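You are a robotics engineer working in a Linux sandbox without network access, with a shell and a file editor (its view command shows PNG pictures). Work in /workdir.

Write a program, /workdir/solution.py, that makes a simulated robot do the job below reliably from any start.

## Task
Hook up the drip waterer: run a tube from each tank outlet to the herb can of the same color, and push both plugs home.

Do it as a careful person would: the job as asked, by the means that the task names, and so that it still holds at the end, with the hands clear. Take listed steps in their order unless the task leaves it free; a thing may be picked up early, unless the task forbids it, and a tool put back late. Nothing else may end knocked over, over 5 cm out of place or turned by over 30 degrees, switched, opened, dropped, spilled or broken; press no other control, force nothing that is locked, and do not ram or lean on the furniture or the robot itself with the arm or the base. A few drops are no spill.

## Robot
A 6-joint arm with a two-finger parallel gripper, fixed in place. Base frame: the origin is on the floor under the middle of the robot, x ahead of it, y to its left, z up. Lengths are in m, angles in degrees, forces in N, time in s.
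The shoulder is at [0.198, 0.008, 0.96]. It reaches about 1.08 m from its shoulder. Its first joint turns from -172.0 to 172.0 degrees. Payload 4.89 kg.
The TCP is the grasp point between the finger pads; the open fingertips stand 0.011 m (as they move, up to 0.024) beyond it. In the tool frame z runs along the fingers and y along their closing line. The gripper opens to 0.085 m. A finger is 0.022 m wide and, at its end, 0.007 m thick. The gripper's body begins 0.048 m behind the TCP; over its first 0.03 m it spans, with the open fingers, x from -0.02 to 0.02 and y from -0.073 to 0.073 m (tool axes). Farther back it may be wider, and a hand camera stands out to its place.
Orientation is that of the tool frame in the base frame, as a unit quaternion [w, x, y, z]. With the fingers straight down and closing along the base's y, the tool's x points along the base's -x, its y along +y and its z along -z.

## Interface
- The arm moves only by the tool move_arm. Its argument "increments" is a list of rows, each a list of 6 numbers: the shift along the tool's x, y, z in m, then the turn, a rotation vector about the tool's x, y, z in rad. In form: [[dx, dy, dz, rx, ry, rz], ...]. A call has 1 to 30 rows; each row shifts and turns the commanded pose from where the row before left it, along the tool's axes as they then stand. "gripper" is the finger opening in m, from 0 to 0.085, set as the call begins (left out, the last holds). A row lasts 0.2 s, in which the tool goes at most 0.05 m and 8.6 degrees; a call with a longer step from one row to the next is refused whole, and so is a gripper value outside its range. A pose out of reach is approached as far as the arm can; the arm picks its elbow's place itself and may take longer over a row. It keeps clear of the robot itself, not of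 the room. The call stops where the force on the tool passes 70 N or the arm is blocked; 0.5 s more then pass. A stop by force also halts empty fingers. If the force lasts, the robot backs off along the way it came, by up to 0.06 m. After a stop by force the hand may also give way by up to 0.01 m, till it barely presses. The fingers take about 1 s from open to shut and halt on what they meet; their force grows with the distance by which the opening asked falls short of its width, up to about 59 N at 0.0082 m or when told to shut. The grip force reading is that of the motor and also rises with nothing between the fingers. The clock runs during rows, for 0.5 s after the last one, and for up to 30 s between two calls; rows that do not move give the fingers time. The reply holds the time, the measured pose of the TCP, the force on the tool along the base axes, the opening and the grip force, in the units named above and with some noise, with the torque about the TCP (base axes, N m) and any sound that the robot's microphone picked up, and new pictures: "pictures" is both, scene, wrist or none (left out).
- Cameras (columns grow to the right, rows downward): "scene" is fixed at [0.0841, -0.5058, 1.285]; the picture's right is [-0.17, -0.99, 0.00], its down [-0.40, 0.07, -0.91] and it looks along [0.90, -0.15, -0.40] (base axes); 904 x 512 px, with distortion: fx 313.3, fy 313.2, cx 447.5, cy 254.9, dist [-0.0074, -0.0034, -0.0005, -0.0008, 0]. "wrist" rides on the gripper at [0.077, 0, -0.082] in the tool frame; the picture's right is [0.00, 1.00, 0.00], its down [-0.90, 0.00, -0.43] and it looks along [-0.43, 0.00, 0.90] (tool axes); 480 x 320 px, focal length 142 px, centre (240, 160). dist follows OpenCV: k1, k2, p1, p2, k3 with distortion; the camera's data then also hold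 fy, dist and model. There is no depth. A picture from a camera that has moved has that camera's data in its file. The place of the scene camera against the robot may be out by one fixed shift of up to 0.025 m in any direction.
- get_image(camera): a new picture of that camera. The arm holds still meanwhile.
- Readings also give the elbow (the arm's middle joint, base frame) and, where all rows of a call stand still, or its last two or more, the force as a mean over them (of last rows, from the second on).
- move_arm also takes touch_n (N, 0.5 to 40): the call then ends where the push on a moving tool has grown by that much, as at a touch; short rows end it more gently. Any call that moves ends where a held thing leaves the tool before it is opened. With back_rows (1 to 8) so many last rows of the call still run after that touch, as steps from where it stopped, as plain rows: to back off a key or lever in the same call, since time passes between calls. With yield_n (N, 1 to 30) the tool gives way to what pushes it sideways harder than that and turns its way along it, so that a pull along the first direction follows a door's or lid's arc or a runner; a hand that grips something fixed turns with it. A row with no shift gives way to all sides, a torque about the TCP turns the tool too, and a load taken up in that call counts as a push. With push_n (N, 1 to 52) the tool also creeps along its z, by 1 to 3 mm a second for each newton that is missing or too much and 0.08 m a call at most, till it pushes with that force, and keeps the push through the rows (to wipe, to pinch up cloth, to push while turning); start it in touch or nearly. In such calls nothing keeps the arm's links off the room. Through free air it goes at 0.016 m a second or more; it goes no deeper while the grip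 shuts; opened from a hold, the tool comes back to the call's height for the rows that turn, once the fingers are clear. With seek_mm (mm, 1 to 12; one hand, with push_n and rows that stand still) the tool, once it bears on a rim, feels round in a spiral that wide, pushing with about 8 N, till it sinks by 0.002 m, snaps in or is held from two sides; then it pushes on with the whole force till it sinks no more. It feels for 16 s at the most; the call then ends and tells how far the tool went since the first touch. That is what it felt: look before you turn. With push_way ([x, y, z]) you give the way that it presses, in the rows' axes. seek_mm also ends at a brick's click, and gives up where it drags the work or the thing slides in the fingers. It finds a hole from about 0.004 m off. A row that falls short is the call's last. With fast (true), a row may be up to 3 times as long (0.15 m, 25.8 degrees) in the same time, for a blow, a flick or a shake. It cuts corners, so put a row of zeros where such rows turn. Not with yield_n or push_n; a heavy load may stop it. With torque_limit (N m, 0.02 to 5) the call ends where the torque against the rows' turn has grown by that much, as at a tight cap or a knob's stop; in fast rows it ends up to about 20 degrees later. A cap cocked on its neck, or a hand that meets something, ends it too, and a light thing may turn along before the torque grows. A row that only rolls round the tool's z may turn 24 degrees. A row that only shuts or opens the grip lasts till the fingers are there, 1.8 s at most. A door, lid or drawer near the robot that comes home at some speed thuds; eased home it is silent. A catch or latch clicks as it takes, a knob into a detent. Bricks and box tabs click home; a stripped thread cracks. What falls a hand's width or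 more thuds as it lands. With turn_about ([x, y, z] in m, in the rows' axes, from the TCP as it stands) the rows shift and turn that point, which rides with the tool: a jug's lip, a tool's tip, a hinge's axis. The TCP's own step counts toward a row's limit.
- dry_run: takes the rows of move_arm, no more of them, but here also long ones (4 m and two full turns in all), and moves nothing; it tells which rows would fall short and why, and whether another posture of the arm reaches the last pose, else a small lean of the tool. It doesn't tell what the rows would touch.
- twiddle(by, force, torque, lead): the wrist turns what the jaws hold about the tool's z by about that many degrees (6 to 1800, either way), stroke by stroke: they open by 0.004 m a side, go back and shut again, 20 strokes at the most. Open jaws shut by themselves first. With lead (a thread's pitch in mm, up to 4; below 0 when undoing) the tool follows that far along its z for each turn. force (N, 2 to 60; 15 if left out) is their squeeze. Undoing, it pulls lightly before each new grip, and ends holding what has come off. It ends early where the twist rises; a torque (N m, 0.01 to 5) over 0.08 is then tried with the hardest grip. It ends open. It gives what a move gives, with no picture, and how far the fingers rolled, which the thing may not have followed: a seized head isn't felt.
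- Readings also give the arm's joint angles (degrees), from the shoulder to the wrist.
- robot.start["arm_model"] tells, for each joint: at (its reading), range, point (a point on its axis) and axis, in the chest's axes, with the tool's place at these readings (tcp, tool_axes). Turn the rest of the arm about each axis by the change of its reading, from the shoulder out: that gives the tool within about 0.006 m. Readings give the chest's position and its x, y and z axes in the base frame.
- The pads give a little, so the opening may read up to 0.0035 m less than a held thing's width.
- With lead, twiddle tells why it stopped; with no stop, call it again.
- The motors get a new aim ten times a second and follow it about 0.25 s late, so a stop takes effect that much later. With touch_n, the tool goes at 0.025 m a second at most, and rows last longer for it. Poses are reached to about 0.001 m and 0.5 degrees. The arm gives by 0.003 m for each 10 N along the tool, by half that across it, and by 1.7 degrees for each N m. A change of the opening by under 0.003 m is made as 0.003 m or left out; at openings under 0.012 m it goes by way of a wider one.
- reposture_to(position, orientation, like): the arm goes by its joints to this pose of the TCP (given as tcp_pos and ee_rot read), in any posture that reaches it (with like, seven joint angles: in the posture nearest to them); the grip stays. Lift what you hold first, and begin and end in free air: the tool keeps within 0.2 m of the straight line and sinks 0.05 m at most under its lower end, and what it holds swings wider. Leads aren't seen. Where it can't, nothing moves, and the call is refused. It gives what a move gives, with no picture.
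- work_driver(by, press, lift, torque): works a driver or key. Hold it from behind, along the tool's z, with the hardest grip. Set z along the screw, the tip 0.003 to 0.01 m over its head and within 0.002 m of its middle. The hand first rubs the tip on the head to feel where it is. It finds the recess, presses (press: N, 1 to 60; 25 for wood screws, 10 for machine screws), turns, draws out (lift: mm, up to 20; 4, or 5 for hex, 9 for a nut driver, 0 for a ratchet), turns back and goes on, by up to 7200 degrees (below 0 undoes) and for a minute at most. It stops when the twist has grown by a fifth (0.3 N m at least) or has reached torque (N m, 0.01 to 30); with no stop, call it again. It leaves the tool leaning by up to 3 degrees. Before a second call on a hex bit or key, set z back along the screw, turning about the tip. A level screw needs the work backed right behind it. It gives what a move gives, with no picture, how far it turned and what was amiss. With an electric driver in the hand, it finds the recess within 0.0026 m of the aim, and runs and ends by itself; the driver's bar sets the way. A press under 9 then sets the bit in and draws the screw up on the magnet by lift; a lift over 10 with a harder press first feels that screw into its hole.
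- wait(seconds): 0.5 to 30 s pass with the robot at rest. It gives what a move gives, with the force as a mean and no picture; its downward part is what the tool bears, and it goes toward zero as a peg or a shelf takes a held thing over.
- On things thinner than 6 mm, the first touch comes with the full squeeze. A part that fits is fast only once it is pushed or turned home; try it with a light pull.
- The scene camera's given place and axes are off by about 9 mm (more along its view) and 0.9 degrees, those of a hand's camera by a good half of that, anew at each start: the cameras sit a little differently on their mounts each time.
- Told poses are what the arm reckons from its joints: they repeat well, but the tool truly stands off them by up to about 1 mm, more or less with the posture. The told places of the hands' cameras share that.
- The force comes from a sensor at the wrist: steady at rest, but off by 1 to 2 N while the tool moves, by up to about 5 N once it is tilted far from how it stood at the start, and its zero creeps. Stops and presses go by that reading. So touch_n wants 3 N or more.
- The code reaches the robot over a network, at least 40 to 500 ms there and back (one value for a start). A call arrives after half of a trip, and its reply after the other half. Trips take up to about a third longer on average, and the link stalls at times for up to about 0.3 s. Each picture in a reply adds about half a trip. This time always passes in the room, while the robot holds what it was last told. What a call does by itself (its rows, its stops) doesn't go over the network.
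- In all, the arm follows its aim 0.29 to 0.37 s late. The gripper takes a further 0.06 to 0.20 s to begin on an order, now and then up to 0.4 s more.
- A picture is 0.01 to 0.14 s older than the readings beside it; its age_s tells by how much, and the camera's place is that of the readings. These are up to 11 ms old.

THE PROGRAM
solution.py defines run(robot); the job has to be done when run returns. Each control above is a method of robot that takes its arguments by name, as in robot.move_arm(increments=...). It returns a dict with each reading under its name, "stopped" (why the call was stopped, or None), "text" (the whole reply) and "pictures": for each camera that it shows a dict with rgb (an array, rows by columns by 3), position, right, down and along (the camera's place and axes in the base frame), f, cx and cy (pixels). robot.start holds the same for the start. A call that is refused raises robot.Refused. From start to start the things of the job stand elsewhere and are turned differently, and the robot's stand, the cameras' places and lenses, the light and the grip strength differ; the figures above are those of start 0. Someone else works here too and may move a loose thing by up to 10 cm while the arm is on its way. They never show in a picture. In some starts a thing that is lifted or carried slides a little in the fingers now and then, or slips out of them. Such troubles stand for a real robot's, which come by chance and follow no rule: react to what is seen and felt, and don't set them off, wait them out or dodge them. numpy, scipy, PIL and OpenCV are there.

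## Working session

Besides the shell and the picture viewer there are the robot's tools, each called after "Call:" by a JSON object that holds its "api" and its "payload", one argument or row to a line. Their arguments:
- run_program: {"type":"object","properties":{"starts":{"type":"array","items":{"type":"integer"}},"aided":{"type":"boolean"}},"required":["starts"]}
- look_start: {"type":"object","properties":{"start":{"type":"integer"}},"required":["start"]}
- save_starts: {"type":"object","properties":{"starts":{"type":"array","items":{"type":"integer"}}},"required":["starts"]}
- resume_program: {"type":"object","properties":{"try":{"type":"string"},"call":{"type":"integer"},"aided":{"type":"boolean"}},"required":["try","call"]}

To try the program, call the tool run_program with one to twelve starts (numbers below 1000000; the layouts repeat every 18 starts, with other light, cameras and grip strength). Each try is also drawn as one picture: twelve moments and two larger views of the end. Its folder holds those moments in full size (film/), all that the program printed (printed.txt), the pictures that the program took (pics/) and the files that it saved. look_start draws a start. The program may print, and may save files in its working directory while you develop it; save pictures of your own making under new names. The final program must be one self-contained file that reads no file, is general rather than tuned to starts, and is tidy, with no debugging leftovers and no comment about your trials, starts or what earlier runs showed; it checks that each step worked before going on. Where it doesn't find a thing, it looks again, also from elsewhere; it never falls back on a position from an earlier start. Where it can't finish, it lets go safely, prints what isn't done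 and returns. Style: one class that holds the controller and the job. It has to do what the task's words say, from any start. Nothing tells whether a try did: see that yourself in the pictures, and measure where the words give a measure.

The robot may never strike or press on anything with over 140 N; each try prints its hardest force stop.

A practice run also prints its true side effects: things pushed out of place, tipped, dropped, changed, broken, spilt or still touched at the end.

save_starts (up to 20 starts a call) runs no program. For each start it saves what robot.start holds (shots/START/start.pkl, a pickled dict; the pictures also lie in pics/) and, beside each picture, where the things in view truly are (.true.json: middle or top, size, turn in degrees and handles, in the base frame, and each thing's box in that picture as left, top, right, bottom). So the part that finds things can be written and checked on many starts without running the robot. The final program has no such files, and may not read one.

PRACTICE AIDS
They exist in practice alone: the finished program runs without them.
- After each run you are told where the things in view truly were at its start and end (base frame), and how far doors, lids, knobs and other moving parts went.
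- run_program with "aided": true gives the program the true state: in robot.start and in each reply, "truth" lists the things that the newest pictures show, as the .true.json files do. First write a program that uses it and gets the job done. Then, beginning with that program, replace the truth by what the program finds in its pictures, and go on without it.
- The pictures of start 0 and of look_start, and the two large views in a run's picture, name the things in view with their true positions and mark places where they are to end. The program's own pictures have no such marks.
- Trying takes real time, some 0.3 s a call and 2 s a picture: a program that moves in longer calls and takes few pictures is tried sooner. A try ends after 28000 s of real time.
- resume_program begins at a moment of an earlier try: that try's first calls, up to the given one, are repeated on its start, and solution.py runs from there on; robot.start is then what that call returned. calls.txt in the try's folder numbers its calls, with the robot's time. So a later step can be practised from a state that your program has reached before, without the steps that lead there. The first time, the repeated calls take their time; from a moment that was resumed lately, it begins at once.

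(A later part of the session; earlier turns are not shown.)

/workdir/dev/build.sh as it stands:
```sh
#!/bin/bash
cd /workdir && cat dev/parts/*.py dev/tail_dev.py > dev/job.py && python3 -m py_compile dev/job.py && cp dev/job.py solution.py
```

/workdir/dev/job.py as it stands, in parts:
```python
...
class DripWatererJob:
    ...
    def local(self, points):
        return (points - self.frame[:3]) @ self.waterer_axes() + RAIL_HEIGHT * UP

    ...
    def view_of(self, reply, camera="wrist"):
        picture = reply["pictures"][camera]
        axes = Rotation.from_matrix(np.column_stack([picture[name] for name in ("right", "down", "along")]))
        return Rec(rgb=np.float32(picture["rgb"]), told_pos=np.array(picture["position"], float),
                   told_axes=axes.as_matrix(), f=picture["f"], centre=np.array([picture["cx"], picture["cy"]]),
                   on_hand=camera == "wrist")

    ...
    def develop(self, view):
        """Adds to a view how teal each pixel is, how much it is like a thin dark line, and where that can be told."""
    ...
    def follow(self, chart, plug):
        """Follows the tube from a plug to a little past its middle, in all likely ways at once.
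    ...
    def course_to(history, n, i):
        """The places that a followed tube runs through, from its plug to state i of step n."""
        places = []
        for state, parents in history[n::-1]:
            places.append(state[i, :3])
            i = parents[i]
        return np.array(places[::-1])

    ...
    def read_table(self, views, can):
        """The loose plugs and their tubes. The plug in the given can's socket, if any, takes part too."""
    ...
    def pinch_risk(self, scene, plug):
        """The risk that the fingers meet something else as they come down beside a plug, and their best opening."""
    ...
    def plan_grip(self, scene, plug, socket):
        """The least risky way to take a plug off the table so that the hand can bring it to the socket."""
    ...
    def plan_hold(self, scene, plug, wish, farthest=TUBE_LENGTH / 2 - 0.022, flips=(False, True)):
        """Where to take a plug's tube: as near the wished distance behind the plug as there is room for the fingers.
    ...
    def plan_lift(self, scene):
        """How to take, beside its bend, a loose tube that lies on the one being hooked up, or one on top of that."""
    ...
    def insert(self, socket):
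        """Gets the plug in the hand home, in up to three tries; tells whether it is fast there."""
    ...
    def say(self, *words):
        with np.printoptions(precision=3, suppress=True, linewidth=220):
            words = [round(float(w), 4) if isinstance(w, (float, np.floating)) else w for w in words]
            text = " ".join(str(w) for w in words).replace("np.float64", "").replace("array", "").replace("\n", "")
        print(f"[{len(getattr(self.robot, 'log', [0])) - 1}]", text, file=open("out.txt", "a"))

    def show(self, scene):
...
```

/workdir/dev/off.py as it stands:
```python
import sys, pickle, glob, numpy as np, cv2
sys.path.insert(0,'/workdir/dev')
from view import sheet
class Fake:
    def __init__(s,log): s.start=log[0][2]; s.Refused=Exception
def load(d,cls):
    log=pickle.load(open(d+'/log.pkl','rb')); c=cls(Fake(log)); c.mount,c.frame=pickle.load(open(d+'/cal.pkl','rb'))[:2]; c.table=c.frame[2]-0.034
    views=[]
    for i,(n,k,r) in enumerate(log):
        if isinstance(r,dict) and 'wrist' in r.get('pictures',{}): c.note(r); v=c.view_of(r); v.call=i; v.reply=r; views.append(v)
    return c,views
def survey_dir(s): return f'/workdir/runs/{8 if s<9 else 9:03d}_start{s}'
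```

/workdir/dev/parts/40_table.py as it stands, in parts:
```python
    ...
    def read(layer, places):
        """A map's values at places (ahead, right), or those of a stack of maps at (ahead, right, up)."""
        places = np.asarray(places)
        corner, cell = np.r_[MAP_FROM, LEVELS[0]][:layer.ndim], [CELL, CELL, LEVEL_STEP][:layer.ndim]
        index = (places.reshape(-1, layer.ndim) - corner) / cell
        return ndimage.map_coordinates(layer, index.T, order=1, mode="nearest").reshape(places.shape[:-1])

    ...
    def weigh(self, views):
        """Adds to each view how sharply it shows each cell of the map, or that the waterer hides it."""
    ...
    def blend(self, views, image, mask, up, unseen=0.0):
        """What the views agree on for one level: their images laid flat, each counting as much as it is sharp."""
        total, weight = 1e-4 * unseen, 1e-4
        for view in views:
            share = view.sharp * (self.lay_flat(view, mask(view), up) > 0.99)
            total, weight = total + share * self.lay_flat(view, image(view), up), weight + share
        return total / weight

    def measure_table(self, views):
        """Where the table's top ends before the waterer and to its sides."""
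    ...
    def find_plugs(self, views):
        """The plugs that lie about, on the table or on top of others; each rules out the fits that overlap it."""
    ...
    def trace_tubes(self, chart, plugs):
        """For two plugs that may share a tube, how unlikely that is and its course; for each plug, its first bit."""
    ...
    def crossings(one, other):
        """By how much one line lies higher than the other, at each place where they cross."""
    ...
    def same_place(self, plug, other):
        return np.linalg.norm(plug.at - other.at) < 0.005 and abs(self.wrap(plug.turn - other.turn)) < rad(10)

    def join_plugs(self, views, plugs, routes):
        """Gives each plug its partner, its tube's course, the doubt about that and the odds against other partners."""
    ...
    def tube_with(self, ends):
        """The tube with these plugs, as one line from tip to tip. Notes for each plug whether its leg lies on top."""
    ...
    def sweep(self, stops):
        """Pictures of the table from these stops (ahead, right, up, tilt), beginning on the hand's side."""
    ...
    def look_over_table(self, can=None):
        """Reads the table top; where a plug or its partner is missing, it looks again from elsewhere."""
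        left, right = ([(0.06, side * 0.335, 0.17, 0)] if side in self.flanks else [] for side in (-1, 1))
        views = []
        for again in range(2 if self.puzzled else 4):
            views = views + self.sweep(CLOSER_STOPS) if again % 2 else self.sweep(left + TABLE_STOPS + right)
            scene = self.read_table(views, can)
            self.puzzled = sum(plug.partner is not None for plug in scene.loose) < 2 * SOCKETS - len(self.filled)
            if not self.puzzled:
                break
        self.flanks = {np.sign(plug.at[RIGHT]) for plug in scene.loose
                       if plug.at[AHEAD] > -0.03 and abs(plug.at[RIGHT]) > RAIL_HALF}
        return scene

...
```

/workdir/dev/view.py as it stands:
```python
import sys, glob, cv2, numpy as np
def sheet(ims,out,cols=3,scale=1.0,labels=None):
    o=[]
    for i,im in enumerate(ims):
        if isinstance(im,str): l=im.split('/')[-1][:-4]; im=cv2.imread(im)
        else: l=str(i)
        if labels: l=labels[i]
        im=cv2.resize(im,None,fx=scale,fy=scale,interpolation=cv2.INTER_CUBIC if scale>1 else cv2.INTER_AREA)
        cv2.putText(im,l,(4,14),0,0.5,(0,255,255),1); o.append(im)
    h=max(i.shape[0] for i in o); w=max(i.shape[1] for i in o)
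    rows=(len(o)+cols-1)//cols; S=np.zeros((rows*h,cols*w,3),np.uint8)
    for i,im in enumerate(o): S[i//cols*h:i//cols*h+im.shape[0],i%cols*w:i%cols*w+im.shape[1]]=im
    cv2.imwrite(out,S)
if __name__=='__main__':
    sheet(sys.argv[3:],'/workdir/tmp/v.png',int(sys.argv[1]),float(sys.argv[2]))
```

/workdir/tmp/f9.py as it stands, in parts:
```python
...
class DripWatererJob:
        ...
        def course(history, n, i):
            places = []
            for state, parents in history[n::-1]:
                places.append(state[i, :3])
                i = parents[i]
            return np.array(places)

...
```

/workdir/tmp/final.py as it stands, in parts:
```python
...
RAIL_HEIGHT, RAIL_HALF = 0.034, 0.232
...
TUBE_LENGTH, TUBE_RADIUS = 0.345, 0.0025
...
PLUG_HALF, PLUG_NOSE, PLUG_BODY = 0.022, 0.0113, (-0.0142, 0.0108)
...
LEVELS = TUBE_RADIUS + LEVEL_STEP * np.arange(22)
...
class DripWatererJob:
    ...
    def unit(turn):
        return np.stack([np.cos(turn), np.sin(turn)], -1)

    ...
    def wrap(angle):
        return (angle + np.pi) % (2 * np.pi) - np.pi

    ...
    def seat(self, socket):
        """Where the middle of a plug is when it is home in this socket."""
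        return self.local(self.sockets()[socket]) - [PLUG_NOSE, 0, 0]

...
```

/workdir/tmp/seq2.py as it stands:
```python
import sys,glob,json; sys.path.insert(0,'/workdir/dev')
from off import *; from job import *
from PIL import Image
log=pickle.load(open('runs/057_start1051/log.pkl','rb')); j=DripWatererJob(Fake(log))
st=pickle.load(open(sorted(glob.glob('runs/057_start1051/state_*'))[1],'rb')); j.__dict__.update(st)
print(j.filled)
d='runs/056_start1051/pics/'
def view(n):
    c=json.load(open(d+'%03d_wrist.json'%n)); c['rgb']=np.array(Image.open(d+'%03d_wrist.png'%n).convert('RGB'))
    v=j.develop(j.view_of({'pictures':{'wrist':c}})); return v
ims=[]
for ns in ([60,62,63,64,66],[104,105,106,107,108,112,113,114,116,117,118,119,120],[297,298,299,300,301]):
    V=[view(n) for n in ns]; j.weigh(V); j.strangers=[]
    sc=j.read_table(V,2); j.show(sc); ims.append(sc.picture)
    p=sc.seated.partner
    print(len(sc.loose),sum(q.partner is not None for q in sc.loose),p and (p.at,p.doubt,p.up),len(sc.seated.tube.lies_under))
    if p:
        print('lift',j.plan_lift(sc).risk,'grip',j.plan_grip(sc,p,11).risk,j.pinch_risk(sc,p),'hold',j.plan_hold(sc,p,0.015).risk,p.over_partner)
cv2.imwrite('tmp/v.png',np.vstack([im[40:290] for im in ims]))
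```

View /workdir/tmp/v.png

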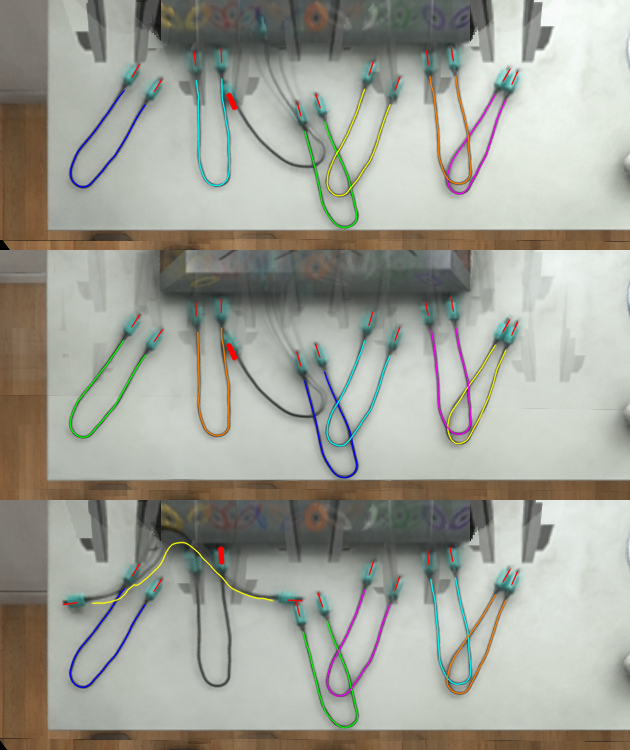

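```bash
cd /workdir; sed -n '/def follow/,/def sweep/p' dev/parts/40_table.py
```

```text
    def follow(self, chart, plug):
        """Follows the tube from a plug to a little past its middle, in all likely ways at once.

        Gives, for each step, the states (ahead, right, up, heading, length, cost) and the state before each.
        """
        bends, climbs = map(np.ravel, np.meshgrid(rad([0, -5, 5, -11, 11, -18, 18, -27, 27]), [0, -0.002, 0.002]))
        tail = plug.at - PLUG_HALF * self.unit(plug.turn)
        state = np.array([[*(tail + side * self.unit(plug.turn + np.pi / 2)), plug.up + lift, plug.turn + np.pi, 0,
                           (side / 0.003) ** 2 + (lift / 0.005) ** 2]
                          for side in (-0.002, 0, 0.002) for lift in (-0.004, -0.002, 0, 0.002, 0.004, 0.008)])
        history = [(state, np.zeros(len(state), int))]
        for n in range(1, int((TUBE_LENGTH / 2 + 0.04) / STRIDE)):
            parent = np.repeat(np.arange(len(state)), len(bends))
            bend, climb = np.tile(bends, len(state)), np.tile(climbs, len(state))
            state = state[parent]
            state[:, 3] += bend
            state[:, :2] += STRIDE * self.unit(state[:, 3])
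            state[:, 2] += climb
            state[:, 4] += np.hypot(STRIDE, climb)
            supple = rad(14 + 16 * np.exp(-((state[:, 4] - TUBE_LENGTH / 2) / 0.035) ** 2))
            state[:, 5] += (self.read(chart, state[:, :3]) * min(n / 4, 1) + (bend / supple) ** 2 + 100 * np.abs(climb)
                            + 10 * (state[:, 2] < 0.001))
            order = np.argsort(state[:, 5])[:6000]
            cells = (np.round(state[order, :3] / [CELL, CELL, 0.004]) @ [1e9, 1e6, 1e3]
                     + np.round(state[order, 3] / rad(8)) % 360)
            keep = order[np.sort(np.unique(cells, return_index=True)[1])[:700]]
            state = state[keep]
            history.append((state, parent[keep]))
        return history

    @staticmethod
    def course_to(history, n, i):
        """The places that a followed tube runs through, from its plug to state i of step n."""
        places = []
        for state, parents in history[n::-1]:
            places.append(state[i, :3])
            i = parents[i]
        return np.array(places[::-1])

    def trace_tubes(self, chart, plugs):
        """For two plugs that may share a tube, how unlikely that is and its course; for each plug, its first bit."""
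        histories = [self.follow(chart, plug) for plug in plugs]
        half = round(TUBE_LENGTH / 2 / STRIDE)

        def meeting_point(state, side):
            return np.c_[state[:, :3] / 0.004, side * self.unit(state[:, 3]) / rad(25),
                         side * (state[:, 4] - TUBE_LENGTH / 2) / 0.012, np.sqrt(state[:, 5]) * (side > 0)]

        routes = {}
        for i, history in enumerate(histories):
            names = [(n, k) for n in range(half - 10, len(history)) for k in range(len(history[n][0]))]
            tree = cKDTree(meeting_point(np.concatenate([state for state, _ in history[half - 10:]]), 1))
            for j, other in enumerate(histories):
                state = other[half - 1][0]
                apart, found = tree.query(meeting_point(state, -1), distance_upper_bound=np.sqrt(2 * ALONE))
                k = np.argmin(apart ** 2 + state[:, 5])
                cost = apart[k] ** 2 + state[k, 5]
                if i != j and cost < routes.get((i, j), (2 * ALONE,))[0]:
                    way = np.concatenate([self.course_to(history, *names[found[k]]),
                                          self.course_to(other, half - 1, k)[-2::-1]])
                    routes[i, j], routes[j, i] = (cost, way), (cost, way[::-1])
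        stubs = [self.course_to(history, half - 10, 0) for history in histories]
        return {pair: route for pair, route in routes.items() if pair[0] < pair[1]}, stubs

    @staticmethod
    def pair_up(count, routes):
        """The likely ways to pair the plugs, best first, as (cost, pairs). No two tubes can share a stretch."""
        def shared(one, other):
            return max(np.sum(cdist(one * [1, 1, 0.6], other * [1, 1, 0.6]).min(1) < 0.0025) - 4, 0) * 0.8

        clash = {(p, q): shared(routes[p][1], routes[q][1]) for p in routes for q in routes if p[0] < q[0]}
        ways = [(0.0, [], tuple(range(count)))]
        least = [min([ALONE] + [cost / 2 for pair, (cost, _) in routes.items() if i in pair]) for i in range(count)]
        for first in range(count):
            grown = [way for way in ways if first not in way[2]]
            for cost, pairs, left in ways:
                if first in left:
                    grown.append((cost + ALONE, pairs, left[1:]))
                    grown += [(cost + routes[first, other][0] + sum(clash[pair, (first, other)] for pair in pairs),
                               pairs + [(first, other)], tuple(k for k in left[1:] if k != other))
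                              for other in left if (first, other) in routes]
            ways = sorted(grown, key=lambda way: way[0] + sum(least[k] for k in way[2]))[:400]
        return [way[:2] for way in ways]

    def measure_heights(self, views, course):
        """Sets a course's heights to those at which the views agree best on the dark line."""
        way = np.gradient(ndimage.gaussian_filter1d(course[:, :2], 1.5, axis=0, mode="nearest"), axis=0)
        normal = np.c_[self.unit(np.arctan2(way[:, 1], way[:, 0]) + np.pi / 2), np.zeros(len(way))]
        lifts, sides = np.arange(-0.006, 0.0061, 0.0005), np.arange(-0.007, 0.0071, 0.001)
        sight = course - self.local(np.mean([self.camera(view)[0] for view in views], 0))
        sight[:, 1] = 0
        points = (course[:, None, None] + lifts[:, None, None] * (sight / sight[:, 2:])[:, None, None]
                  + sides[:, None] * normal[:, None, None])
        world = self.spot(*np.moveaxis(points.reshape(len(course), -1, 3), -1, 0))
        darks = np.array([self.sample(view, world, view.dark) for view in views])
        weights = np.array([self.read(view.sharp, course[:, :2]) * self.sample(view, world, view.lit).min(1)
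                            for view in views])[..., None] + 1e-9
        mean = (weights * darks).sum(0) / weights.sum(0)
        misfit = (weights * (darks - mean) ** 2).sum(0).reshape(points.shape[:-1]).sum(-1)
        misfit = ndimage.gaussian_filter1d(misfit, 2.0, axis=0, mode="nearest") + 2e-3 * (lifts / 0.003) ** 2
        return course + lifts[np.argmin(misfit, 1)][:, None] * sight / sight[:, 2:]

    @staticmethod
    def crossings(one, other):
        """By how much one line lies higher than the other, at each place where they cross."""
        apart = cdist(one[:, :2], other[:, :2])
        zones, count = ndimage.label(apart < 0.006)

        def height(line, middle, gaps):
            near = slice(max(middle - 9, 0), middle + 10)
            return np.average(line[near, HEIGHT], weights=(gaps[near] > 0.006) + 0.05)

        rises = []
        for zone in range(1, count + 1):
            i, j = np.int32(ndimage.center_of_mass(zones == zone))
            heights = height(one, i, apart.min(1)), height(other, j, apart.min(0))
            if apart[zones == zone].min() < 0.003 and max(heights) > 0.004:
                rises.append(heights[0] - heights[1])
        return rises

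    def same_place(self, plug, other):
        return np.linalg.norm(plug.at - other.at) < 0.005 and abs(self.wrap(plug.turn - other.turn)) < rad(10)

    def join_plugs(self, views, plugs, routes):
        """Gives each plug its partner, its tube's course, the doubt about that and the odds against other partners."""
        ways = self.pair_up(len(plugs), routes)
        total, pairs = ways[0]
        for i, plug in enumerate(plugs):
            plug.odds = [(other, min([cost - total for cost, way in ways if (min(i, j), max(i, j)) in way] + [25]))
                         for j, other in enumerate(plugs) if j != i]
        for i, j in pairs:
            doubt = max([np.exp((total - cost) / 6) for cost, way in ways if (i, j) not in way] + [0])
            course = self.measure_heights(views, routes[i, j][1])
            for one, other, way in ((i, j, course), (j, i, course[::-1])):
                plugs[one].partner, plugs[one].course, plugs[one].doubt = plugs[other], way, doubt
                plugs[one].cost = routes[i, j][0]
        return [[plugs[i], plugs[j]] for i, j in pairs] + [[plug] for plug in plugs if plug.partner is None]

    def tube_with(self, ends):
        """The tube with these plugs, as one line from tip to tip. Notes for each plug whether its leg lies on top."""
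        axes = [[[*(end.at + u * self.unit(end.turn)), end.up] for u in np.arange(0.02, -0.02, -STRIDE)]
                for end in ends]
        tube = Rec(ends=ends, line=np.concatenate([axes[0], ends[0].course] + [axis[::-1] for axis in axes[1:]]))
        for end, line in zip(ends, (tube.line, tube.line[::-1])):
            end.tube = tube
            end.over_partner = sum(self.crossings(line[:42], line[::-1][:42])) if end.partner else 0.0
        return tube

    def read_table(self, views, can):
        """The loose plugs and their tubes. The plug in the given can's socket, if any, takes part too."""
        self.weigh(views)
        self.table = self.table or self.measure_table(views)
        loose = self.find_plugs(views)
        seated = None if can is None else Rec(at=self.seat(can)[:2], turn=0.0, up=RAIL_HEIGHT)
        plugs = [seated] + loose if seated else loose
        chart = np.stack([self.blend(views, lambda view: np.minimum(2.5 * (1 - view.dark) ** 2, 2.5 - 2 * view.teal),
                                     lambda view: view.lit, up, unseen=0.7) for up in LEVELS], -1)
        routes, stubs = self.trace_tubes(chart, plugs)
        for (i, j), (cost, course) in routes.items():
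            if plugs[i] is seated:
                cost += sum(odds for other, odds in self.strangers if self.same_place(other, plugs[j]))
            else:
                cost += 25 * max(np.linalg.norm(plugs[i].at - plugs[j].at) - 0.05, 0)
            routes[i, j] = cost, course
        for plug, stub in zip(plugs, stubs):
            plug.partner, plug.course, plug.doubt = None, stub, 1.0
        tubes = [self.tube_with(ends) for ends in self.join_plugs(views, plugs, routes)]
        for tube in tubes:
            tube.lies_under = [other for other in tubes if other is not tube
                               for rise in self.crossings(tube.line, other.line) if rise < 0.0015]
        dark = self.blend(views, lambda view: view.dark, lambda view: view.lit, TUBE_RADIUS + 0.001)
        scene = Rec(loose=loose, seated=seated, tubes=tubes, dark=dark, chart=chart, views=views)
        self.show(scene)
        return scene

    def sweep(self, stops):
```

```bash
cd /workdir; cat >> tmp/seq2.py <<'E'
for ns in ([60,62,63,64,66],[104,105,106,107,108,112,113,114,116,117,118,119,120]):
    V=[view(n) for n in ns]; j.strangers=[]
    sc=j.read_table(V,2)
    p=[q for q in sc.loose if q.partner is None][0]
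    print(p.at,p.up,np.degrees(p.turn),'lift',j.plan_lift(sc).risk,'grip',j.plan_grip(sc,p,11).risk,j.pinch_risk(sc,p),'hold',j.plan_hold(sc,p,0.015).risk,p.over_partner)
    print('under',len(p.tube.lies_under), p.course[::6].round(3))
    h=j.follow(sc.chart,sc.seated); print(j.course_to(h,len(h)-1,0)[::5].round(3), [round(x[0][0,5]) for x in h[::5]])
E
python3 tmp/seq2.py; python3 dev/view.py 2 1.3 runs/056_start1051/pics/063_wrist.png runs/056_start1051/pics/117_wrist.png
```

```text
{2}
13 12 None 0
13 12 None 0
13 12 None 0
[-0.07992253 -0.13004257] 0.0075 156.0 lift inf grip inf (np.float64(4.5), 0.03) hold inf 0.0
under 1 [[-0.06  -0.139  0.003]
 [-0.036 -0.142  0.001]
 [-0.012 -0.145  0.001]
 [ 0.008 -0.156  0.001]
 [ 0.013 -0.179  0.001]
 [ 0.001 -0.199  0.001]]
[[-0.033 -0.064  0.034]
 [-0.053 -0.064  0.03 ]
 [-0.072 -0.057  0.026]
 [-0.09  -0.048  0.024]
 [-0.106 -0.036  0.022]
 [-0.122 -0.025  0.018]
 [-0.137 -0.012  0.016]
 [-0.151  0.003  0.014]
 [-0.168  0.012  0.012]
 [-0.185  0.003  0.01 ]
 [-0.19  -0.016  0.01 ]] [1, 3, 5, 6, 8, 9, 11, 12, 13, 16, 17]
[-0.0803112  -0.12995749] 0.0075 156.0 lift inf grip inf (np.float64(1.5), 0.03) hold inf 0.0
under 1 [[-0.06  -0.139  0.008]
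 [-0.037 -0.146  0.008]
 [-0.016 -0.135  0.008]
 [-0.004 -0.116  0.008]
 [-0.004 -0.092  0.001]
 [-0.004 -0.068  0.001]]
[[-0.033 -0.064  0.034]
 [-0.053 -0.064  0.03 ]
 [-0.072 -0.057  0.026]
 [-0.09  -0.048  0.024]
 [-0.106 -0.036  0.02 ]
 [-0.12  -0.022  0.014]
 [-0.139 -0.015  0.008]
 [-0.158 -0.009  0.004]
 [-0.177 -0.004  0.002]
 [-0.197  0.     0.002]
 [-0.216  0.005  0.002]] [1, 3, 5, 7, 8, 10, 11, 13, 14, 16, 17]
```

View /workdir/tmp/v.png

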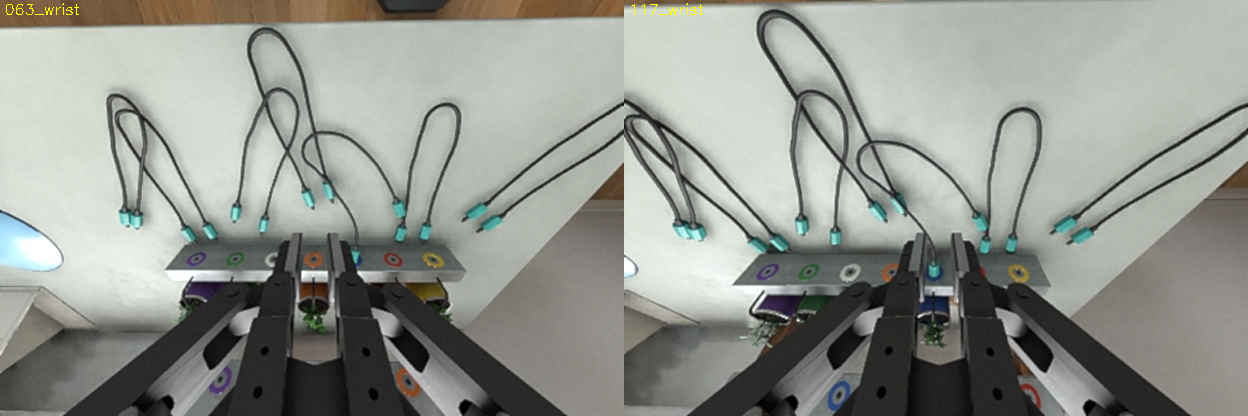

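```bash
cd /workdir; sed -n '/def find_plugs/,/def follow/p' dev/parts/40_table.py; ls tmp/looks | wc -l; cat dev/evlook.py
```

```text
    def find_plugs(self, views):
        """The plugs that lie about, on the table or on top of others; each rules out the fits that overlap it."""
        ahead, right = self.map_grid()
        on_table = ((ahead < -0.006) | (np.abs(right) > RAIL_HALF + 0.005)) & (np.abs(right) < WORK_HALF + 0.01)
        seated = (ahead > -0.025) & np.any([np.abs(right - self.seat(socket)[RIGHT]) < 0.015
                                            for socket in self.filled if socket < SOCKETS], 0)
        turns = rad(np.arange(0, 360, 6))
        along, across = self.unit(turns), self.unit(turns + np.pi / 2)
        centres, fits = [], []
        for up in PLUG_RADIUS + np.array([0] if len(views) == 1 else [0, 0.005, 0.011, 0.018]):
            teal = self.blend(views, lambda view: view.teal, lambda view: view.open, up)
            dark = self.blend(views, lambda view: view.dark, lambda view: view.open, up)
            core = (cv2.blur(teal, (5, 5)) > 0.6) & on_table & ~(seated & (up > 0.015))
            places = np.stack([ahead[core], right[core]], -1)
            centres.append(np.c_[places, np.full(len(places), up)])
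            fits.append(self.plug_fit(teal, dark, places, turns) - 10 * (up - PLUG_RADIUS))
        centres, fit = np.concatenate(centres), np.concatenate(fits)
        centres, ups = centres[:, :2], centres[:, 2]
        plugs = []
        while fit.size and fit.max() > 0.85 and len(plugs) < 2 * SOCKETS - len(self.filled):
            i, k = np.unravel_index(np.argmax(fit), fit.shape)
            near = (np.linalg.norm(centres - centres[i], axis=1) < 0.006) & (ups == ups[i])
            share = np.where(near[:, None] & (along @ along[k] > 0.95), np.maximum(fit - fit[i, k] + 0.08, 0), 0)
            way = share.sum(0) @ along
            plugs.append(Rec(at=share.sum(1) @ centres / share.sum(), turn=np.arctan2(way[1], way[0]), up=ups[i]))
            eye = np.average([self.local(self.camera(view)[0]) for view in views], 0,
                             [self.read(view.sharp, centres[i]) for view in views])
            slant = (ups - ups[i])[:, None] * (centres[i] - eye[:2]) / eye[2]
            for reach in (-0.005, 0, 0.005):
                offset = (centres + slant)[:, None] + reach * along - centres[i]
                fit[np.hypot(np.maximum(np.abs(offset @ along[k]) - 0.006, 0), offset @ across[k]) < 0.0115] = 0
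        return plugs

    def follow(self, chart, plug):
490
import sys,glob,pickle,time,os; sys.path.insert(0,'/workdir/dev')
os.environ['OMP_NUM_THREADS']='1'
from job import *
cv2.setNumThreads(1)
class Fake:
    def __init__(s,start): s.start=start; s.Refused=Exception
def setup(f):
    k=pickle.load(open(f,'rb')); c=DripWatererJob(Fake(k['start'])); c.mount,c.frame=k['cal'][:2]; c.table=c.frame[2]-RAIL_HEIGHT
    c.filled=k['filled']; c.outlet_of={0:9,1:7,2:11,3:8,4:13,5:10,6:12}
    return c,k,[c.develop(c.view_of(r)) for r in k['replies']]
def truth(c,k):
    P=[];pairs=set()
    for r in k['replies']:
        T=r['truth']; ids=[]
        for t in T:
            if t['name']!='tube plug': ids.append(None if t['name']=='drip tube' else -1); continue
            p=c.local(np.array(t['centre'])); d=[np.linalg.norm(p-q[:3]) for q in P]
            if d and min(d)<0.005: ids.append(int(np.argmin(d)))
            else: P.append(np.r_[p,t.get('tilt',90)]); ids.append(len(P)-1)
        for a,b,e in zip(ids,ids[1:],ids[2:]):
            if a is None and b is not None and e is not None and b>=0 and e>=0: pairs.add((b,e))
    return np.array(P),pairs
def one(f):
    c,k,V=setup(f); t0=time.time(); sc=c.read_table(V,k['socket']); dt=time.time()-t0
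    P,pairs=truth(c,k); plugs=sc.loose+([sc.seated] if sc.seated else [])
    cv2.imwrite(f[:-4]+'.png',sc.picture)
    m={}; err=[]
    for i,p in enumerate(P):
        d=[np.linalg.norm(p[:2]-q.at) for q in plugs]
        if d and min(d)<0.011 and p[2]<0.06:
            m[i]=plugs[int(np.argmin(d))]
            if m[i] is not sc.seated: err.append(np.r_[m[i].at-p[:2],m[i].up,p[2:]])
    free=[i for i,p in enumerate(P) if not (abs(p[0]+.011)<0.006 and abs(p[2]-.034)<.004) and not (abs(p[0]-.089)<0.006 and abs(p[2]-.158)<.004)]
    missed=[P[i].round(3).tolist() for i in free if i not in m]
    wrong=[];none=[];good=0
    for a,b in pairs:
        if a in m and b in m:
            if m[a].partner is m[b]: good+=1
            elif m[a].partner is None and m[b].partner is None: none.append(P[a][:2].round(2).tolist())
            else: wrong.append((P[a][:2].round(2).tolist(),round(max(m[a].doubt,m[b].doubt),2)))
    extra=len(sc.loose)-(14-len(k['filled']))
    return dict(f=os.path.basename(f)[:-4],dt=dt,good=good,missed=missed,wrong=wrong,none=none,extra=extra,err=err,costs=[(p.cost,p.doubt) for p in plugs if p.partner])
if __name__=='__main__':
    import multiprocessing as mp
    F=sorted(sum((glob.glob(f'/workdir/tmp/looks/*{a}*.pkl') for a in sys.argv[1:] or ['']),[]))
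    R=mp.Pool(2).map(one,F,1); pickle.dump(R,open('/workdir/tmp/evlook.pkl','wb'))
    for r in R:
        if r['missed'] or r['wrong'] or r['none'] or r['extra']: print(r['f'],*[f'{k}={r[k]}' for k in ('missed','wrong','none','extra') if r[k]])
    print('n',len(R),'dt',np.mean([r['dt'] for r in R]),'good',sum(r['good'] for r in R),'wrong',sum(len(r['wrong']) for r in R),'none',sum(len(r['none']) for r in R))
    C=np.array(sum((r['costs'] for r in R),[])); print('cost',np.percentile(C[:,0],[5,50,90,99]).round(1),'doubt',np.percentile(C[:,1],[50,90,95,99]).round(2))
    E=np.array(sum((r['err'] for r in R),[])); lev=(np.abs(E[:,4]-90)<4)&(E[:,3]<.009)
    print('level err',(np.percentile(E[lev,:3],[0.5,5,50,95,99.5],axis=0)*1e3).round(1).T.tolist(),'other',(~lev).sum(),(np.percentile(E[~lev,:4],[0.5,5,50,95,99.5],axis=0)*1e3).round(1).T.tolist() if (~lev).any() else '')
```

```bash
cd /workdir; python3 - <<'E'
p='dev/parts/40_table.py'; s=open(p).read()
a=s.index('    def read_table(self'); b=s.index('    def sweep(self')
s=s[:a]+'''    def sort_out(self, views, chart, found, can):
        """Works out which of the plugs that were found share a tube, and which tube lies under which."""
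        loose = [Rec(**vars(plug)) for plug in found]
        seated = None if can is None else Rec(at=self.seat(can)[:2], turn=0.0, up=RAIL_HEIGHT)
        plugs = [seated] + loose if seated else loose
        routes, stubs = self.trace_tubes(chart, plugs)
        for (i, j), (cost, course) in routes.items():
            if plugs[i] is seated:
                cost += sum(odds for other, odds in self.strangers if self.same_place(other, plugs[j]))
            else:
                cost += 25 * max(np.linalg.norm(plugs[i].at - plugs[j].at) - 0.05, 0)
            routes[i, j] = cost, course
        for plug, stub in zip(plugs, stubs):
            plug.partner, plug.course, plug.doubt = None, stub, 1.0
        tubes = [self.tube_with(ends) for ends in self.join_plugs(views, plugs, routes)]
        for tube in tubes:
            tube.lies_under = [other for other in tubes if other is not tube
                               for rise in self.crossings(tube.line, other.line) if rise < 0.0015]
        return Rec(loose=loose, seated=seated, tubes=tubes, chart=chart, views=views)

    def end_for_end(self, plug):
        return Rec(at=plug.at + sum(PLUG_BODY) * self.unit(plug.turn), turn=self.wrap(plug.turn + np.pi), up=plug.up)

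    def read_table(self, views, can):
        """The loose plugs and their tubes. The plug in the given can's socket, if any, takes part too.

        A plug whose nose touches another tube can look end for end, so one without a partner is tried both ways.
        """
        self.weigh(views)
        self.table = self.table or self.measure_table(views)
        found = self.find_plugs(views)
        chart = np.stack([self.blend(views, lambda view: np.minimum(2.5 * (1 - view.dark) ** 2, 2.5 - 2 * view.teal),
                                     lambda view: view.lit, up, unseen=0.7) for up in LEVELS], -1)
        scene = self.sort_out(views, chart, found, can)
        for n in range(len(found)):
            if scene.loose[n].partner is None and 2 <= sum(len(tube.ends) == 1 for tube in scene.tubes) <= 4:
                turned = found[:n] + [self.end_for_end(found[n])] + found[n + 1:]
                other = self.sort_out(views, chart, turned, can)
                self.say("end for end?", found[n].at, len(scene.tubes), len(other.tubes))
                if len(other.tubes) < len(scene.tubes):
                    scene, found = other, turned
        scene.dark = self.blend(views, lambda view: view.dark, lambda view: view.lit, TUBE_RADIUS + 0.001)
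        self.show(scene)
        return scene

'''+s[b:]
open(p,'w').write(s)
E
dev/build.sh; cp keep/final_v10.py solution.py; rm -f out.txt; python3 tmp/seq2.py 2>&1 | head -8; cat out.txt; cat dev/final.py
```

```text
{2}
13 13 (array([-0.07681648, -0.13142548]), np.float64(0.0005162608483109626), np.float64(0.0075)) 1
lift 0.45199105545179785 grip 4.5 (np.float64(4.5), 0.03) hold 0.6922080718238264 0
13 13 (array([-0.07720515, -0.1313404 ]), np.float64(0.0005322255422275391), np.float64(0.0075)) 0
lift inf grip 1.5 (np.float64(1.5), 0.03) hold 0.6041135609382776 0
13 12 None 0
Traceback (most recent call last):
  File "/workdir/tmp/seq2.py", line 23, in <module>
[0] end for end? [-0.08 -0.13] 8 7
[0] end for end? [-0.08 -0.13] 8 7
[0] end for end? [-0.032 -0.141] 8 8
[0] end for end? [-0.08 -0.13] 8 7
# builds the clean solution from dev/parts
import glob, re, sys, ast
s = "".join(open(f).read() for f in sorted(glob.glob('/workdir/dev/parts/*.py')))
s = "\n".join(l for l in s.split("\n") if not re.match(r"\s*self\.(say|show|checkpoint)\(", l))
for old, new in (("                plugs[one].cost = routes[i, j][0]\n", ""),
                 ("(self.frame is not None or self.survey())", "self.survey()"),
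                 ("        scene = Rec(loose=loose, seated=seated, tubes=tubes, dark=dark, chart=chart, views=views)\n        return scene\n",
                  "        return Rec(loose=loose, seated=seated, tubes=tubes, dark=dark, chart=chart, views=views)\n")):
    assert s.count(old) == 1, old
    s = s.replace(old, new)
s = s.rstrip("\n") + "\n\n\ndef run(robot):\n    DripWatererJob(robot).work()\n"
ast.parse(s)
open(sys.argv[1] if len(sys.argv) > 1 else '/workdir/solution.py', 'w').write(s)
```

View /workdir/tmp/v.png

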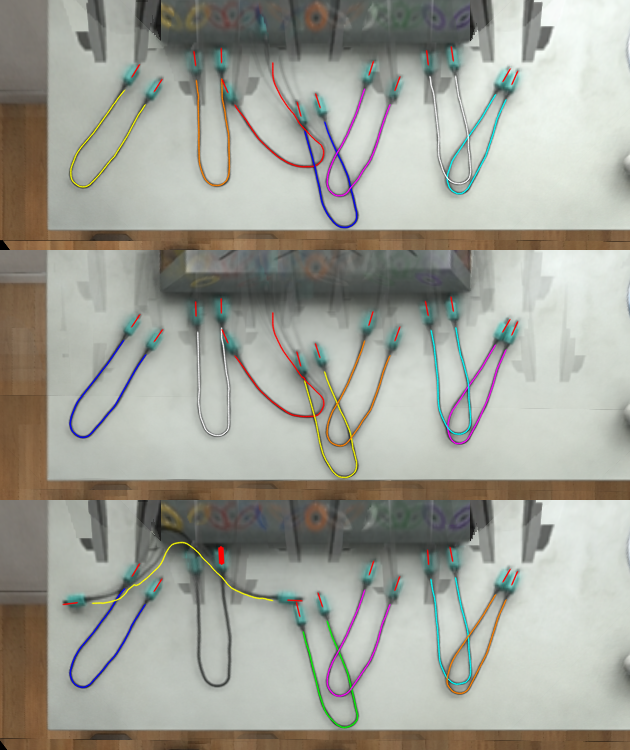

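```bash
cd /workdir; cat > tmp/flipreg.py <<'E'
import sys,glob,re,os; sys.path.insert(0,'/workdir/dev')
os.environ['OMP_NUM_THREADS']='1'
from off import *; from job import *
cv2.setNumThreads(1)
def one(d):
    log=pickle.load(open(d+'/log.pkl','rb')); L=open(d+'/out.txt').read().splitlines()
    states=sorted((int(f.split('_')[-1][:-4]),f) for f in glob.glob(d+'/state_*.pkl'))
    res=[]; done=set()
    for i,l in enumerate(L):
        m=re.match(r'\[(\d+)\] look (\d+) costs \[(.*?)\]',l)
        if not m: continue
        n,loose,pairs=int(m[1]),int(m[2]),len(m[3].split())
        s0,f=[s for s in states if s[0]<n][-1]
        if s0 in done: continue
        done.add(s0)
        j=DripWatererJob(Fake(log)); j.__dict__.update(pickle.load(open(f,'rb')))
        if j.frame is None: continue
        can=next((c for c,o in j.outlet_of.items() if c in j.filled and o not in j.filled),j.last_can)
        singles=loose+(can is not None)-2*pairs
        if not 2<=singles<=4: continue
        V=[j.develop(j.view_of(log[k][2])) for k in range(s0+1,n+1) if 'wrist' in log[k][2].get('pictures',{})]
        said=[]; j.say=lambda *w: said.append(w) if w[0]=='end for end?' else None
        sc=j.read_table(V,can)
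        ok=[w for w in said if w[3]<w[2]]
        res.append((d[5:],n,can,len(said),[np.round(w[1],3).tolist() for w in ok]))
        if ok: cv2.imwrite(f'/workdir/tmp/flip_{d[5:]}_{n}.png',sc.picture)
    return res
if __name__=='__main__':
    import multiprocessing as mp
    R=sum(mp.Pool(2).map(one,sorted(glob.glob('runs/052_*')+glob.glob('runs/053_*')+glob.glob('runs/045_*')),1),[])
    print(len(R),sum(r[3] for r in R)); [print(r) for r in R if r[4]]
E
time python3 tmp/flipreg.py
```

```text
59 89
('045_start302', 148, 6, 2, [[0.001, -0.306]])
('045_start302', 326, 3, 2, [[0.001, -0.305]])
('045_start32', 406, 3, 2, [[-0.024, -0.343]])
('045_start32', 506, 2, 2, [[-0.025, -0.344]])
('045_start68', 465, 2, 2, [[-0.001, -0.305]])
('052_start2002', 425, None, 2, [[-0.014, -0.204]])
('053_start2012', 21, None, 2, [[-0.019, -0.343]])
('053_start2012', 61, 5, 2, [[-0.02, -0.343]])
('053_start2012', 121, 5, 2, [[-0.02, -0.343]])
('053_start2012', 192, 6, 2, [[-0.019, -0.343]])
('053_start2012', 261, None, 2, [[-0.019, -0.343]])
('053_start2012', 288, None, 2, [[-0.019, -0.343]])
('053_start2012', 346, 4, 2, [[-0.019, -0.343]])
('053_start2012', 378, 4, 3, [[-0.019, -0.343]])
('053_start2012', 439, 4, 3, [[-0.02, -0.343]])
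('053_start2012', 507, 3, 2, [[-0.018, -0.344]])
('053_start2012', 549, 3, 2, [[-0.02, -0.343]])
('053_start2012', 604, 3, 2, [[-0.019, -0.343]])
('053_start2012', 672, 2, 2, [[-0.019, -0.343]])
('053_start2016', 507, 4, 1, [[-0.149, 0.131]])
('053_start2017', 370, 3, 2, [[-0.137, 0.014]])
('053_start2020', 248, None, 2, [[-0.035, 0.094]])
real	2m53.459s
user	4m52.165s
sys	0m3.045s
```

```bash
cd /workdir; python3 dev/view.py 2 0.85 tmp/flip_045_start302_148.png tmp/flip_045_start32_406.png tmp/flip_045_start68_465.png tmp/flip_052_start2002_425.png tmp/flip_053_start2012_21.png tmp/flip_053_start2016_507.png tmp/flip_053_start2017_370.png tmp/flip_053_start2020_248.png
```

```text
(no output)
```

View /workdir/tmp/v.png

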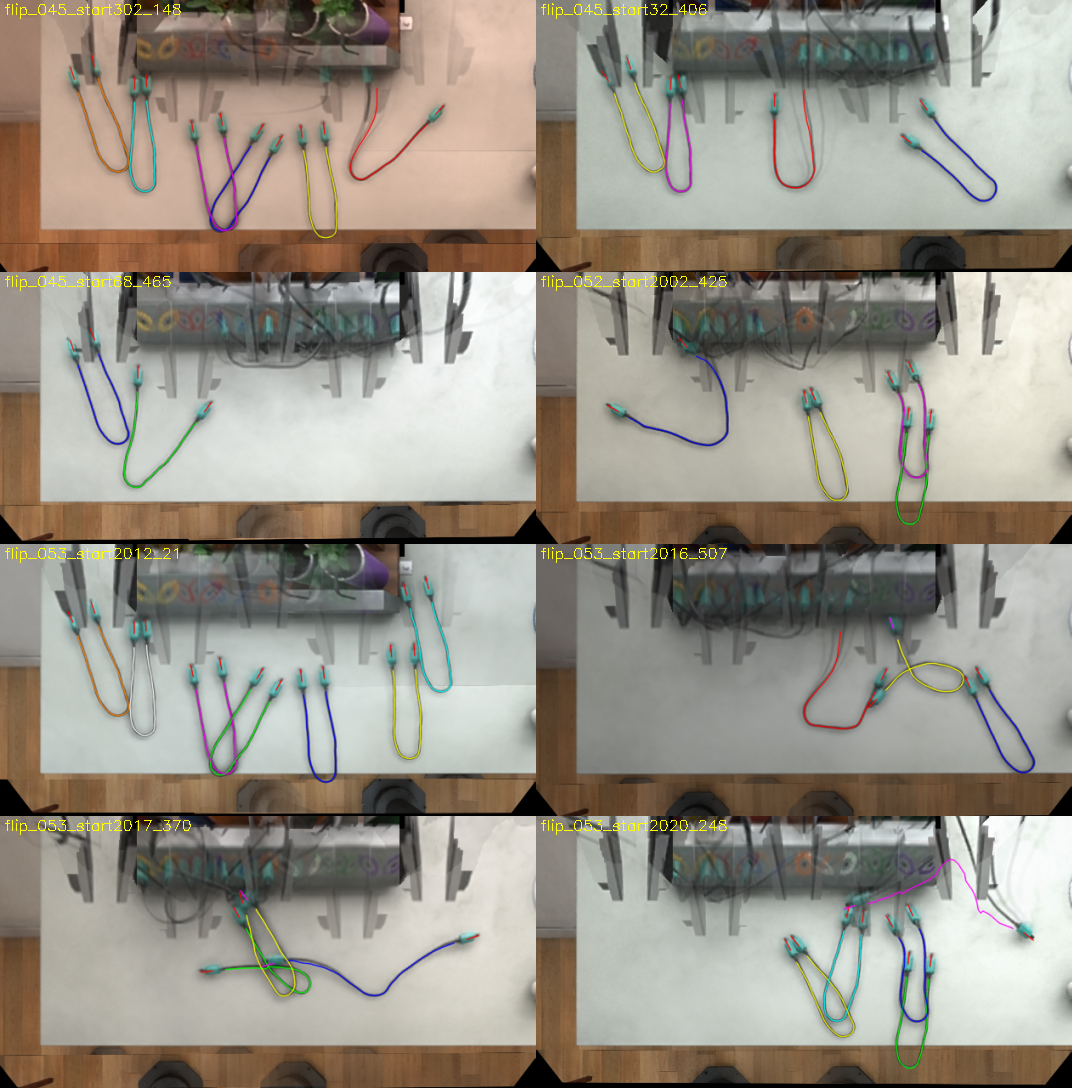

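```bash
cd /workdir; python3 - <<'E'
s=open('tmp/flipreg.py').read()
s=s.replace("""        res.append((d[5:],n,can,len(said),[np.round(w[1],3).tolist() for w in ok]))""","""        E=[]
        for w in ok:
            p=min(sc.loose,key=lambda q:np.linalg.norm(q.at-w[1]))
            T=[(j.local(np.array(t['centre'])),t) for k in range(s0+1,n+1) if log[k][2].get('pictures') for t in log[k][2].get('truth',[]) if t['name']=='tube plug']
            if not T: continue
            c,t=min(T,key=lambda x:np.linalg.norm(x[0][:2]-p.at)+(x[0][2]>0.03))
            e=p.at-c[:2]; E.append((np.round([e@j.unit(p.turn)*1e3,e@j.unit(p.turn+np.pi/2)*1e3,(p.up-c[2])*1e3],1).tolist(),round(float((np.degrees(j.frame[3]-p.turn)-t['yaw'])%180-90),1)))
        res.append((d[5:],n,can,len(said),E))""").replace("glob.glob('runs/052_*')+glob.glob('runs/053_*')+glob.glob('runs/045_*')","['runs/'+x for x in ('045_start302','045_start32','045_start68','052_start2002','053_start2012','053_start2016','053_start2017','053_start2020')]")
open('tmp/flipreg2.py','w').write(s)
E
python3 tmp/flipreg2.py
```

```text
41 67
('045_start302', 148, 6, 2, [([6.0, 2.0, 0.9], -7.1)])
('045_start302', 326, 3, 2, [([6.0, 2.4, 0.9], -8.4)])
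('045_start32', 406, 3, 2, [([2.4, -3.6, 1.0], 14.7)])
('045_start32', 506, 2, 2, [([1.7, -5.0, 1.0], 14.5)])
('045_start68', 465, 2, 2, [([1.8, 0.9, -0.4], 2.8)])
('052_start2002', 425, None, 2, [([3.8, 0.8, -1.9], -17.0)])
('053_start2012', 21, None, 2, [([2.5, -3.0, -0.1], 7.4)])
('053_start2012', 61, 5, 2, [([2.4, -3.6, -0.1], 9.6)])
('053_start2012', 121, 5, 2, [([1.8, -3.4, -0.1], 7.1)])
('053_start2012', 192, 6, 2, [([2.6, -3.2, -0.1], 4.5)])
('053_start2012', 261, None, 2, [([2.5, -2.7, -0.1], 1.7)])
('053_start2012', 288, None, 2, [([2.5, -3.0, -0.1], 2.8)])
('053_start2012', 346, 4, 2, [([2.7, -3.5, -0.1], 8.1)])
('053_start2012', 378, 4, 3, [([2.8, -3.0, -0.1], 2.3)])
('053_start2012', 439, 4, 3, [([2.1, -3.8, -0.1], 10.6)])
('053_start2012', 507, 3, 2, [([3.7, -3.4, -0.1], 7.0)])
('053_start2012', 549, 3, 2, [([2.1, -3.4, -0.1], 8.4)])
('053_start2012', 604, 3, 2, [([2.7, -2.8, -0.1], 0.7)])
('053_start2012', 672, 2, 2, [([3.0, -3.4, -0.1], 9.7)])
('053_start2016', 507, 4, 1, [([3.1, -0.4, -0.9], -4.2)])
('053_start2017', 370, 3, 2, [([-39.6, -90.9, 3.8], 72.6)])
('053_start2020', 248, None, 2, [([5.9, -0.9, 2.3], -14.3)])
```

```bash
cd /workdir; python3 - <<'E'
p='dev/parts/40_table.py'; s=open(p).read()
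def rep(a,b):
    global s
    assert s.count(a)==1,a
    s=s.replace(a,b)
rep('''        """The plugs that lie about, on the table or on top of others; each rules out the fits that overlap it."""
''','''        """The plugs that lie about, on the table or on top of others; each rules out the fits that overlap it.

        Each plug also has its best fit the other way round.
        """
''')
rep('''        plugs = []
        while fit.size and fit.max() > 0.85''','''
        def refined(i, facing):
            near = (np.linalg.norm(centres - centres[i], axis=1) < 0.006) & (ups == ups[i])
            alike = np.where(near[:, None] & (along @ facing > 0.95), fit, -np.inf)
            share = np.maximum(alike - alike.max() + 0.08, 0)
            way = share.sum(0) @ along
            return Rec(at=share.sum(1) @ centres / share.sum(), turn=np.arctan2(way[1], way[0]), up=ups[i])

        plugs = []
        while fit.size and fit.max() > 0.85''')
rep('''            near = (np.linalg.norm(centres - centres[i], axis=1) < 0.006) & (ups == ups[i])
            share = np.where(near[:, None] & (along @ along[k] > 0.95), np.maximum(fit - fit[i, k] + 0.08, 0), 0)
            way = share.sum(0) @ along
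            plugs.append(Rec(at=share.sum(1) @ centres / share.sum(), turn=np.arctan2(way[1], way[0]), up=ups[i]))
''','''            plugs.append(Rec(**vars(refined(i, along[k])), end_for_end=refined(i, -along[k])))
''')
rep('''    def end_for_end(self, plug):
        return Rec(at=plug.at + sum(PLUG_BODY) * self.unit(plug.turn), turn=self.wrap(plug.turn + np.pi), up=plug.up)

''','')
rep('def read_table(self, views, can):','def read_table(self, views, can, both_ways=False):')
rep("so one without a partner is tried both ways.","so one without a partner may be tried both ways.")
rep('''        for n in range(len(found)):
''','''        for n in range(len(found) if both_ways else 0):
''')
rep('[self.end_for_end(found[n])]','[found[n].end_for_end]')
rep('''            scene = self.read_table(views, can)
''','''            scene = self.read_table(views, can, both_ways=again % 2 == 1)
''')
open(p,'w').write(s)
p='dev/final.py'; s=open(p).read()
a=s.index(''',
                 ("        scene = Rec(loose'''); b=s.index('):\n    assert')
s=s[:a]+s[b:]
open(p,'w').write(s)
for f in ('tmp/seq2.py','tmp/flipreg2.py'):
    s=open(f).read().replace('read_table(V,2)','read_table(V,2,True)').replace('read_table(V,can)','read_table(V,can,True)'); open(f,'w').write(s)
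E
dev/build.sh; cp keep/final_v10.py solution.py; python3 tmp/seq2.py 2>&1 | head -6; python3 tmp/flipreg2.py; grep -n "read_table" dev/parts/*.py; python3 dev/final.py tmp/final_try.py && awk 'length>120' tmp/final_try.py | wc -l; rm -f out.txt
```

```text
{2}
13 13 (array([-0.08032106, -0.12939799]), np.float64(0.0003798462596378005), np.float64(0.0075)) 0
lift inf grip 1.5 (np.float64(1.5), 0.03) hold 0.57057486445044 0
13 13 (array([-0.08099615, -0.12901094]), np.float64(0.00039288647635383), np.float64(0.0075)) 0
lift inf grip 1.5 (np.float64(1.5), 0.03) hold 0.3952402822892728 0
13 12 None 0
41 67
('045_start302', 148, 6, 2, [([1.3, 2.4, 0.9], -1.1)])
('045_start302', 326, 3, 2, [([1.4, 2.6, 0.9], -1.1)])
('045_start32', 406, 3, 2, [([-0.9, -3.0, 1.0], 6.0)])
('045_start32', 506, 2, 2, [([-1.7, -4.7, 1.0], 8.3)])
('045_start68', 465, 2, 2, [([-1.8, 0.5, -0.4], -1.1)])
('052_start2002', 425, None, 2, [([1.1, 1.0, -1.9], -15.3)])
('053_start2012', 21, None, 2, [([-2.4, -2.1, -0.1], 0.9)])
('053_start2012', 61, 5, 2, [([-2.7, -2.5, -0.1], 1.9)])
('053_start2012', 121, 5, 2, [([-3.2, -2.3, -0.1], 1.2)])
('053_start2012', 192, 6, 2, [([-2.2, -2.4, -0.1], 1.0)])
('053_start2012', 261, None, 2, [([-2.5, -1.9, -0.1], 0.5)])
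('053_start2012', 288, None, 2, [([-2.5, -1.9, -0.1], 0.3)])
('053_start2012', 346, 4, 2, [([-2.3, -2.4, -0.1], 1.2)])
('053_start2012', 378, 4, 3, [([-2.0, -2.0, -0.1], 0.2)])
('053_start2012', 439, 4, 3, [([-3.0, -2.6, -0.1], 1.6)])
('053_start2012', 507, 3, 2, [([-2.0, -2.4, -0.1], 0.9)])
('053_start2012', 549, 3, 2, [([-2.5, -2.1, -0.1], 0.8)])
('053_start2012', 604, 3, 2, [([-2.4, -1.8, -0.1], 0.1)])
('053_start2012', 672, 2, 2, [([-2.4, -2.7, -0.1], 1.9)])
('053_start2016', 507, 4, 1, [([-1.3, 0.0, -0.9], -4.6)])
('053_start2017', 370, 3, 2, [([-61.4, -80.3, 3.8], 60.4)])
('053_start2020', 248, None, 2, [([4.0, -0.5, 2.3], -16.0)])
dev/parts/40_table.py:307:    def read_table(self, views, can, both_ways=False):
dev/parts/40_table.py:348:            scene = self.read_table(views, can, both_ways=again % 2 == 1)
dev/parts/70_job.py:109:            self.start_tube(self.read_table(scene.views, None) if scene.seated and scene.seated.partner else scene)
0
```

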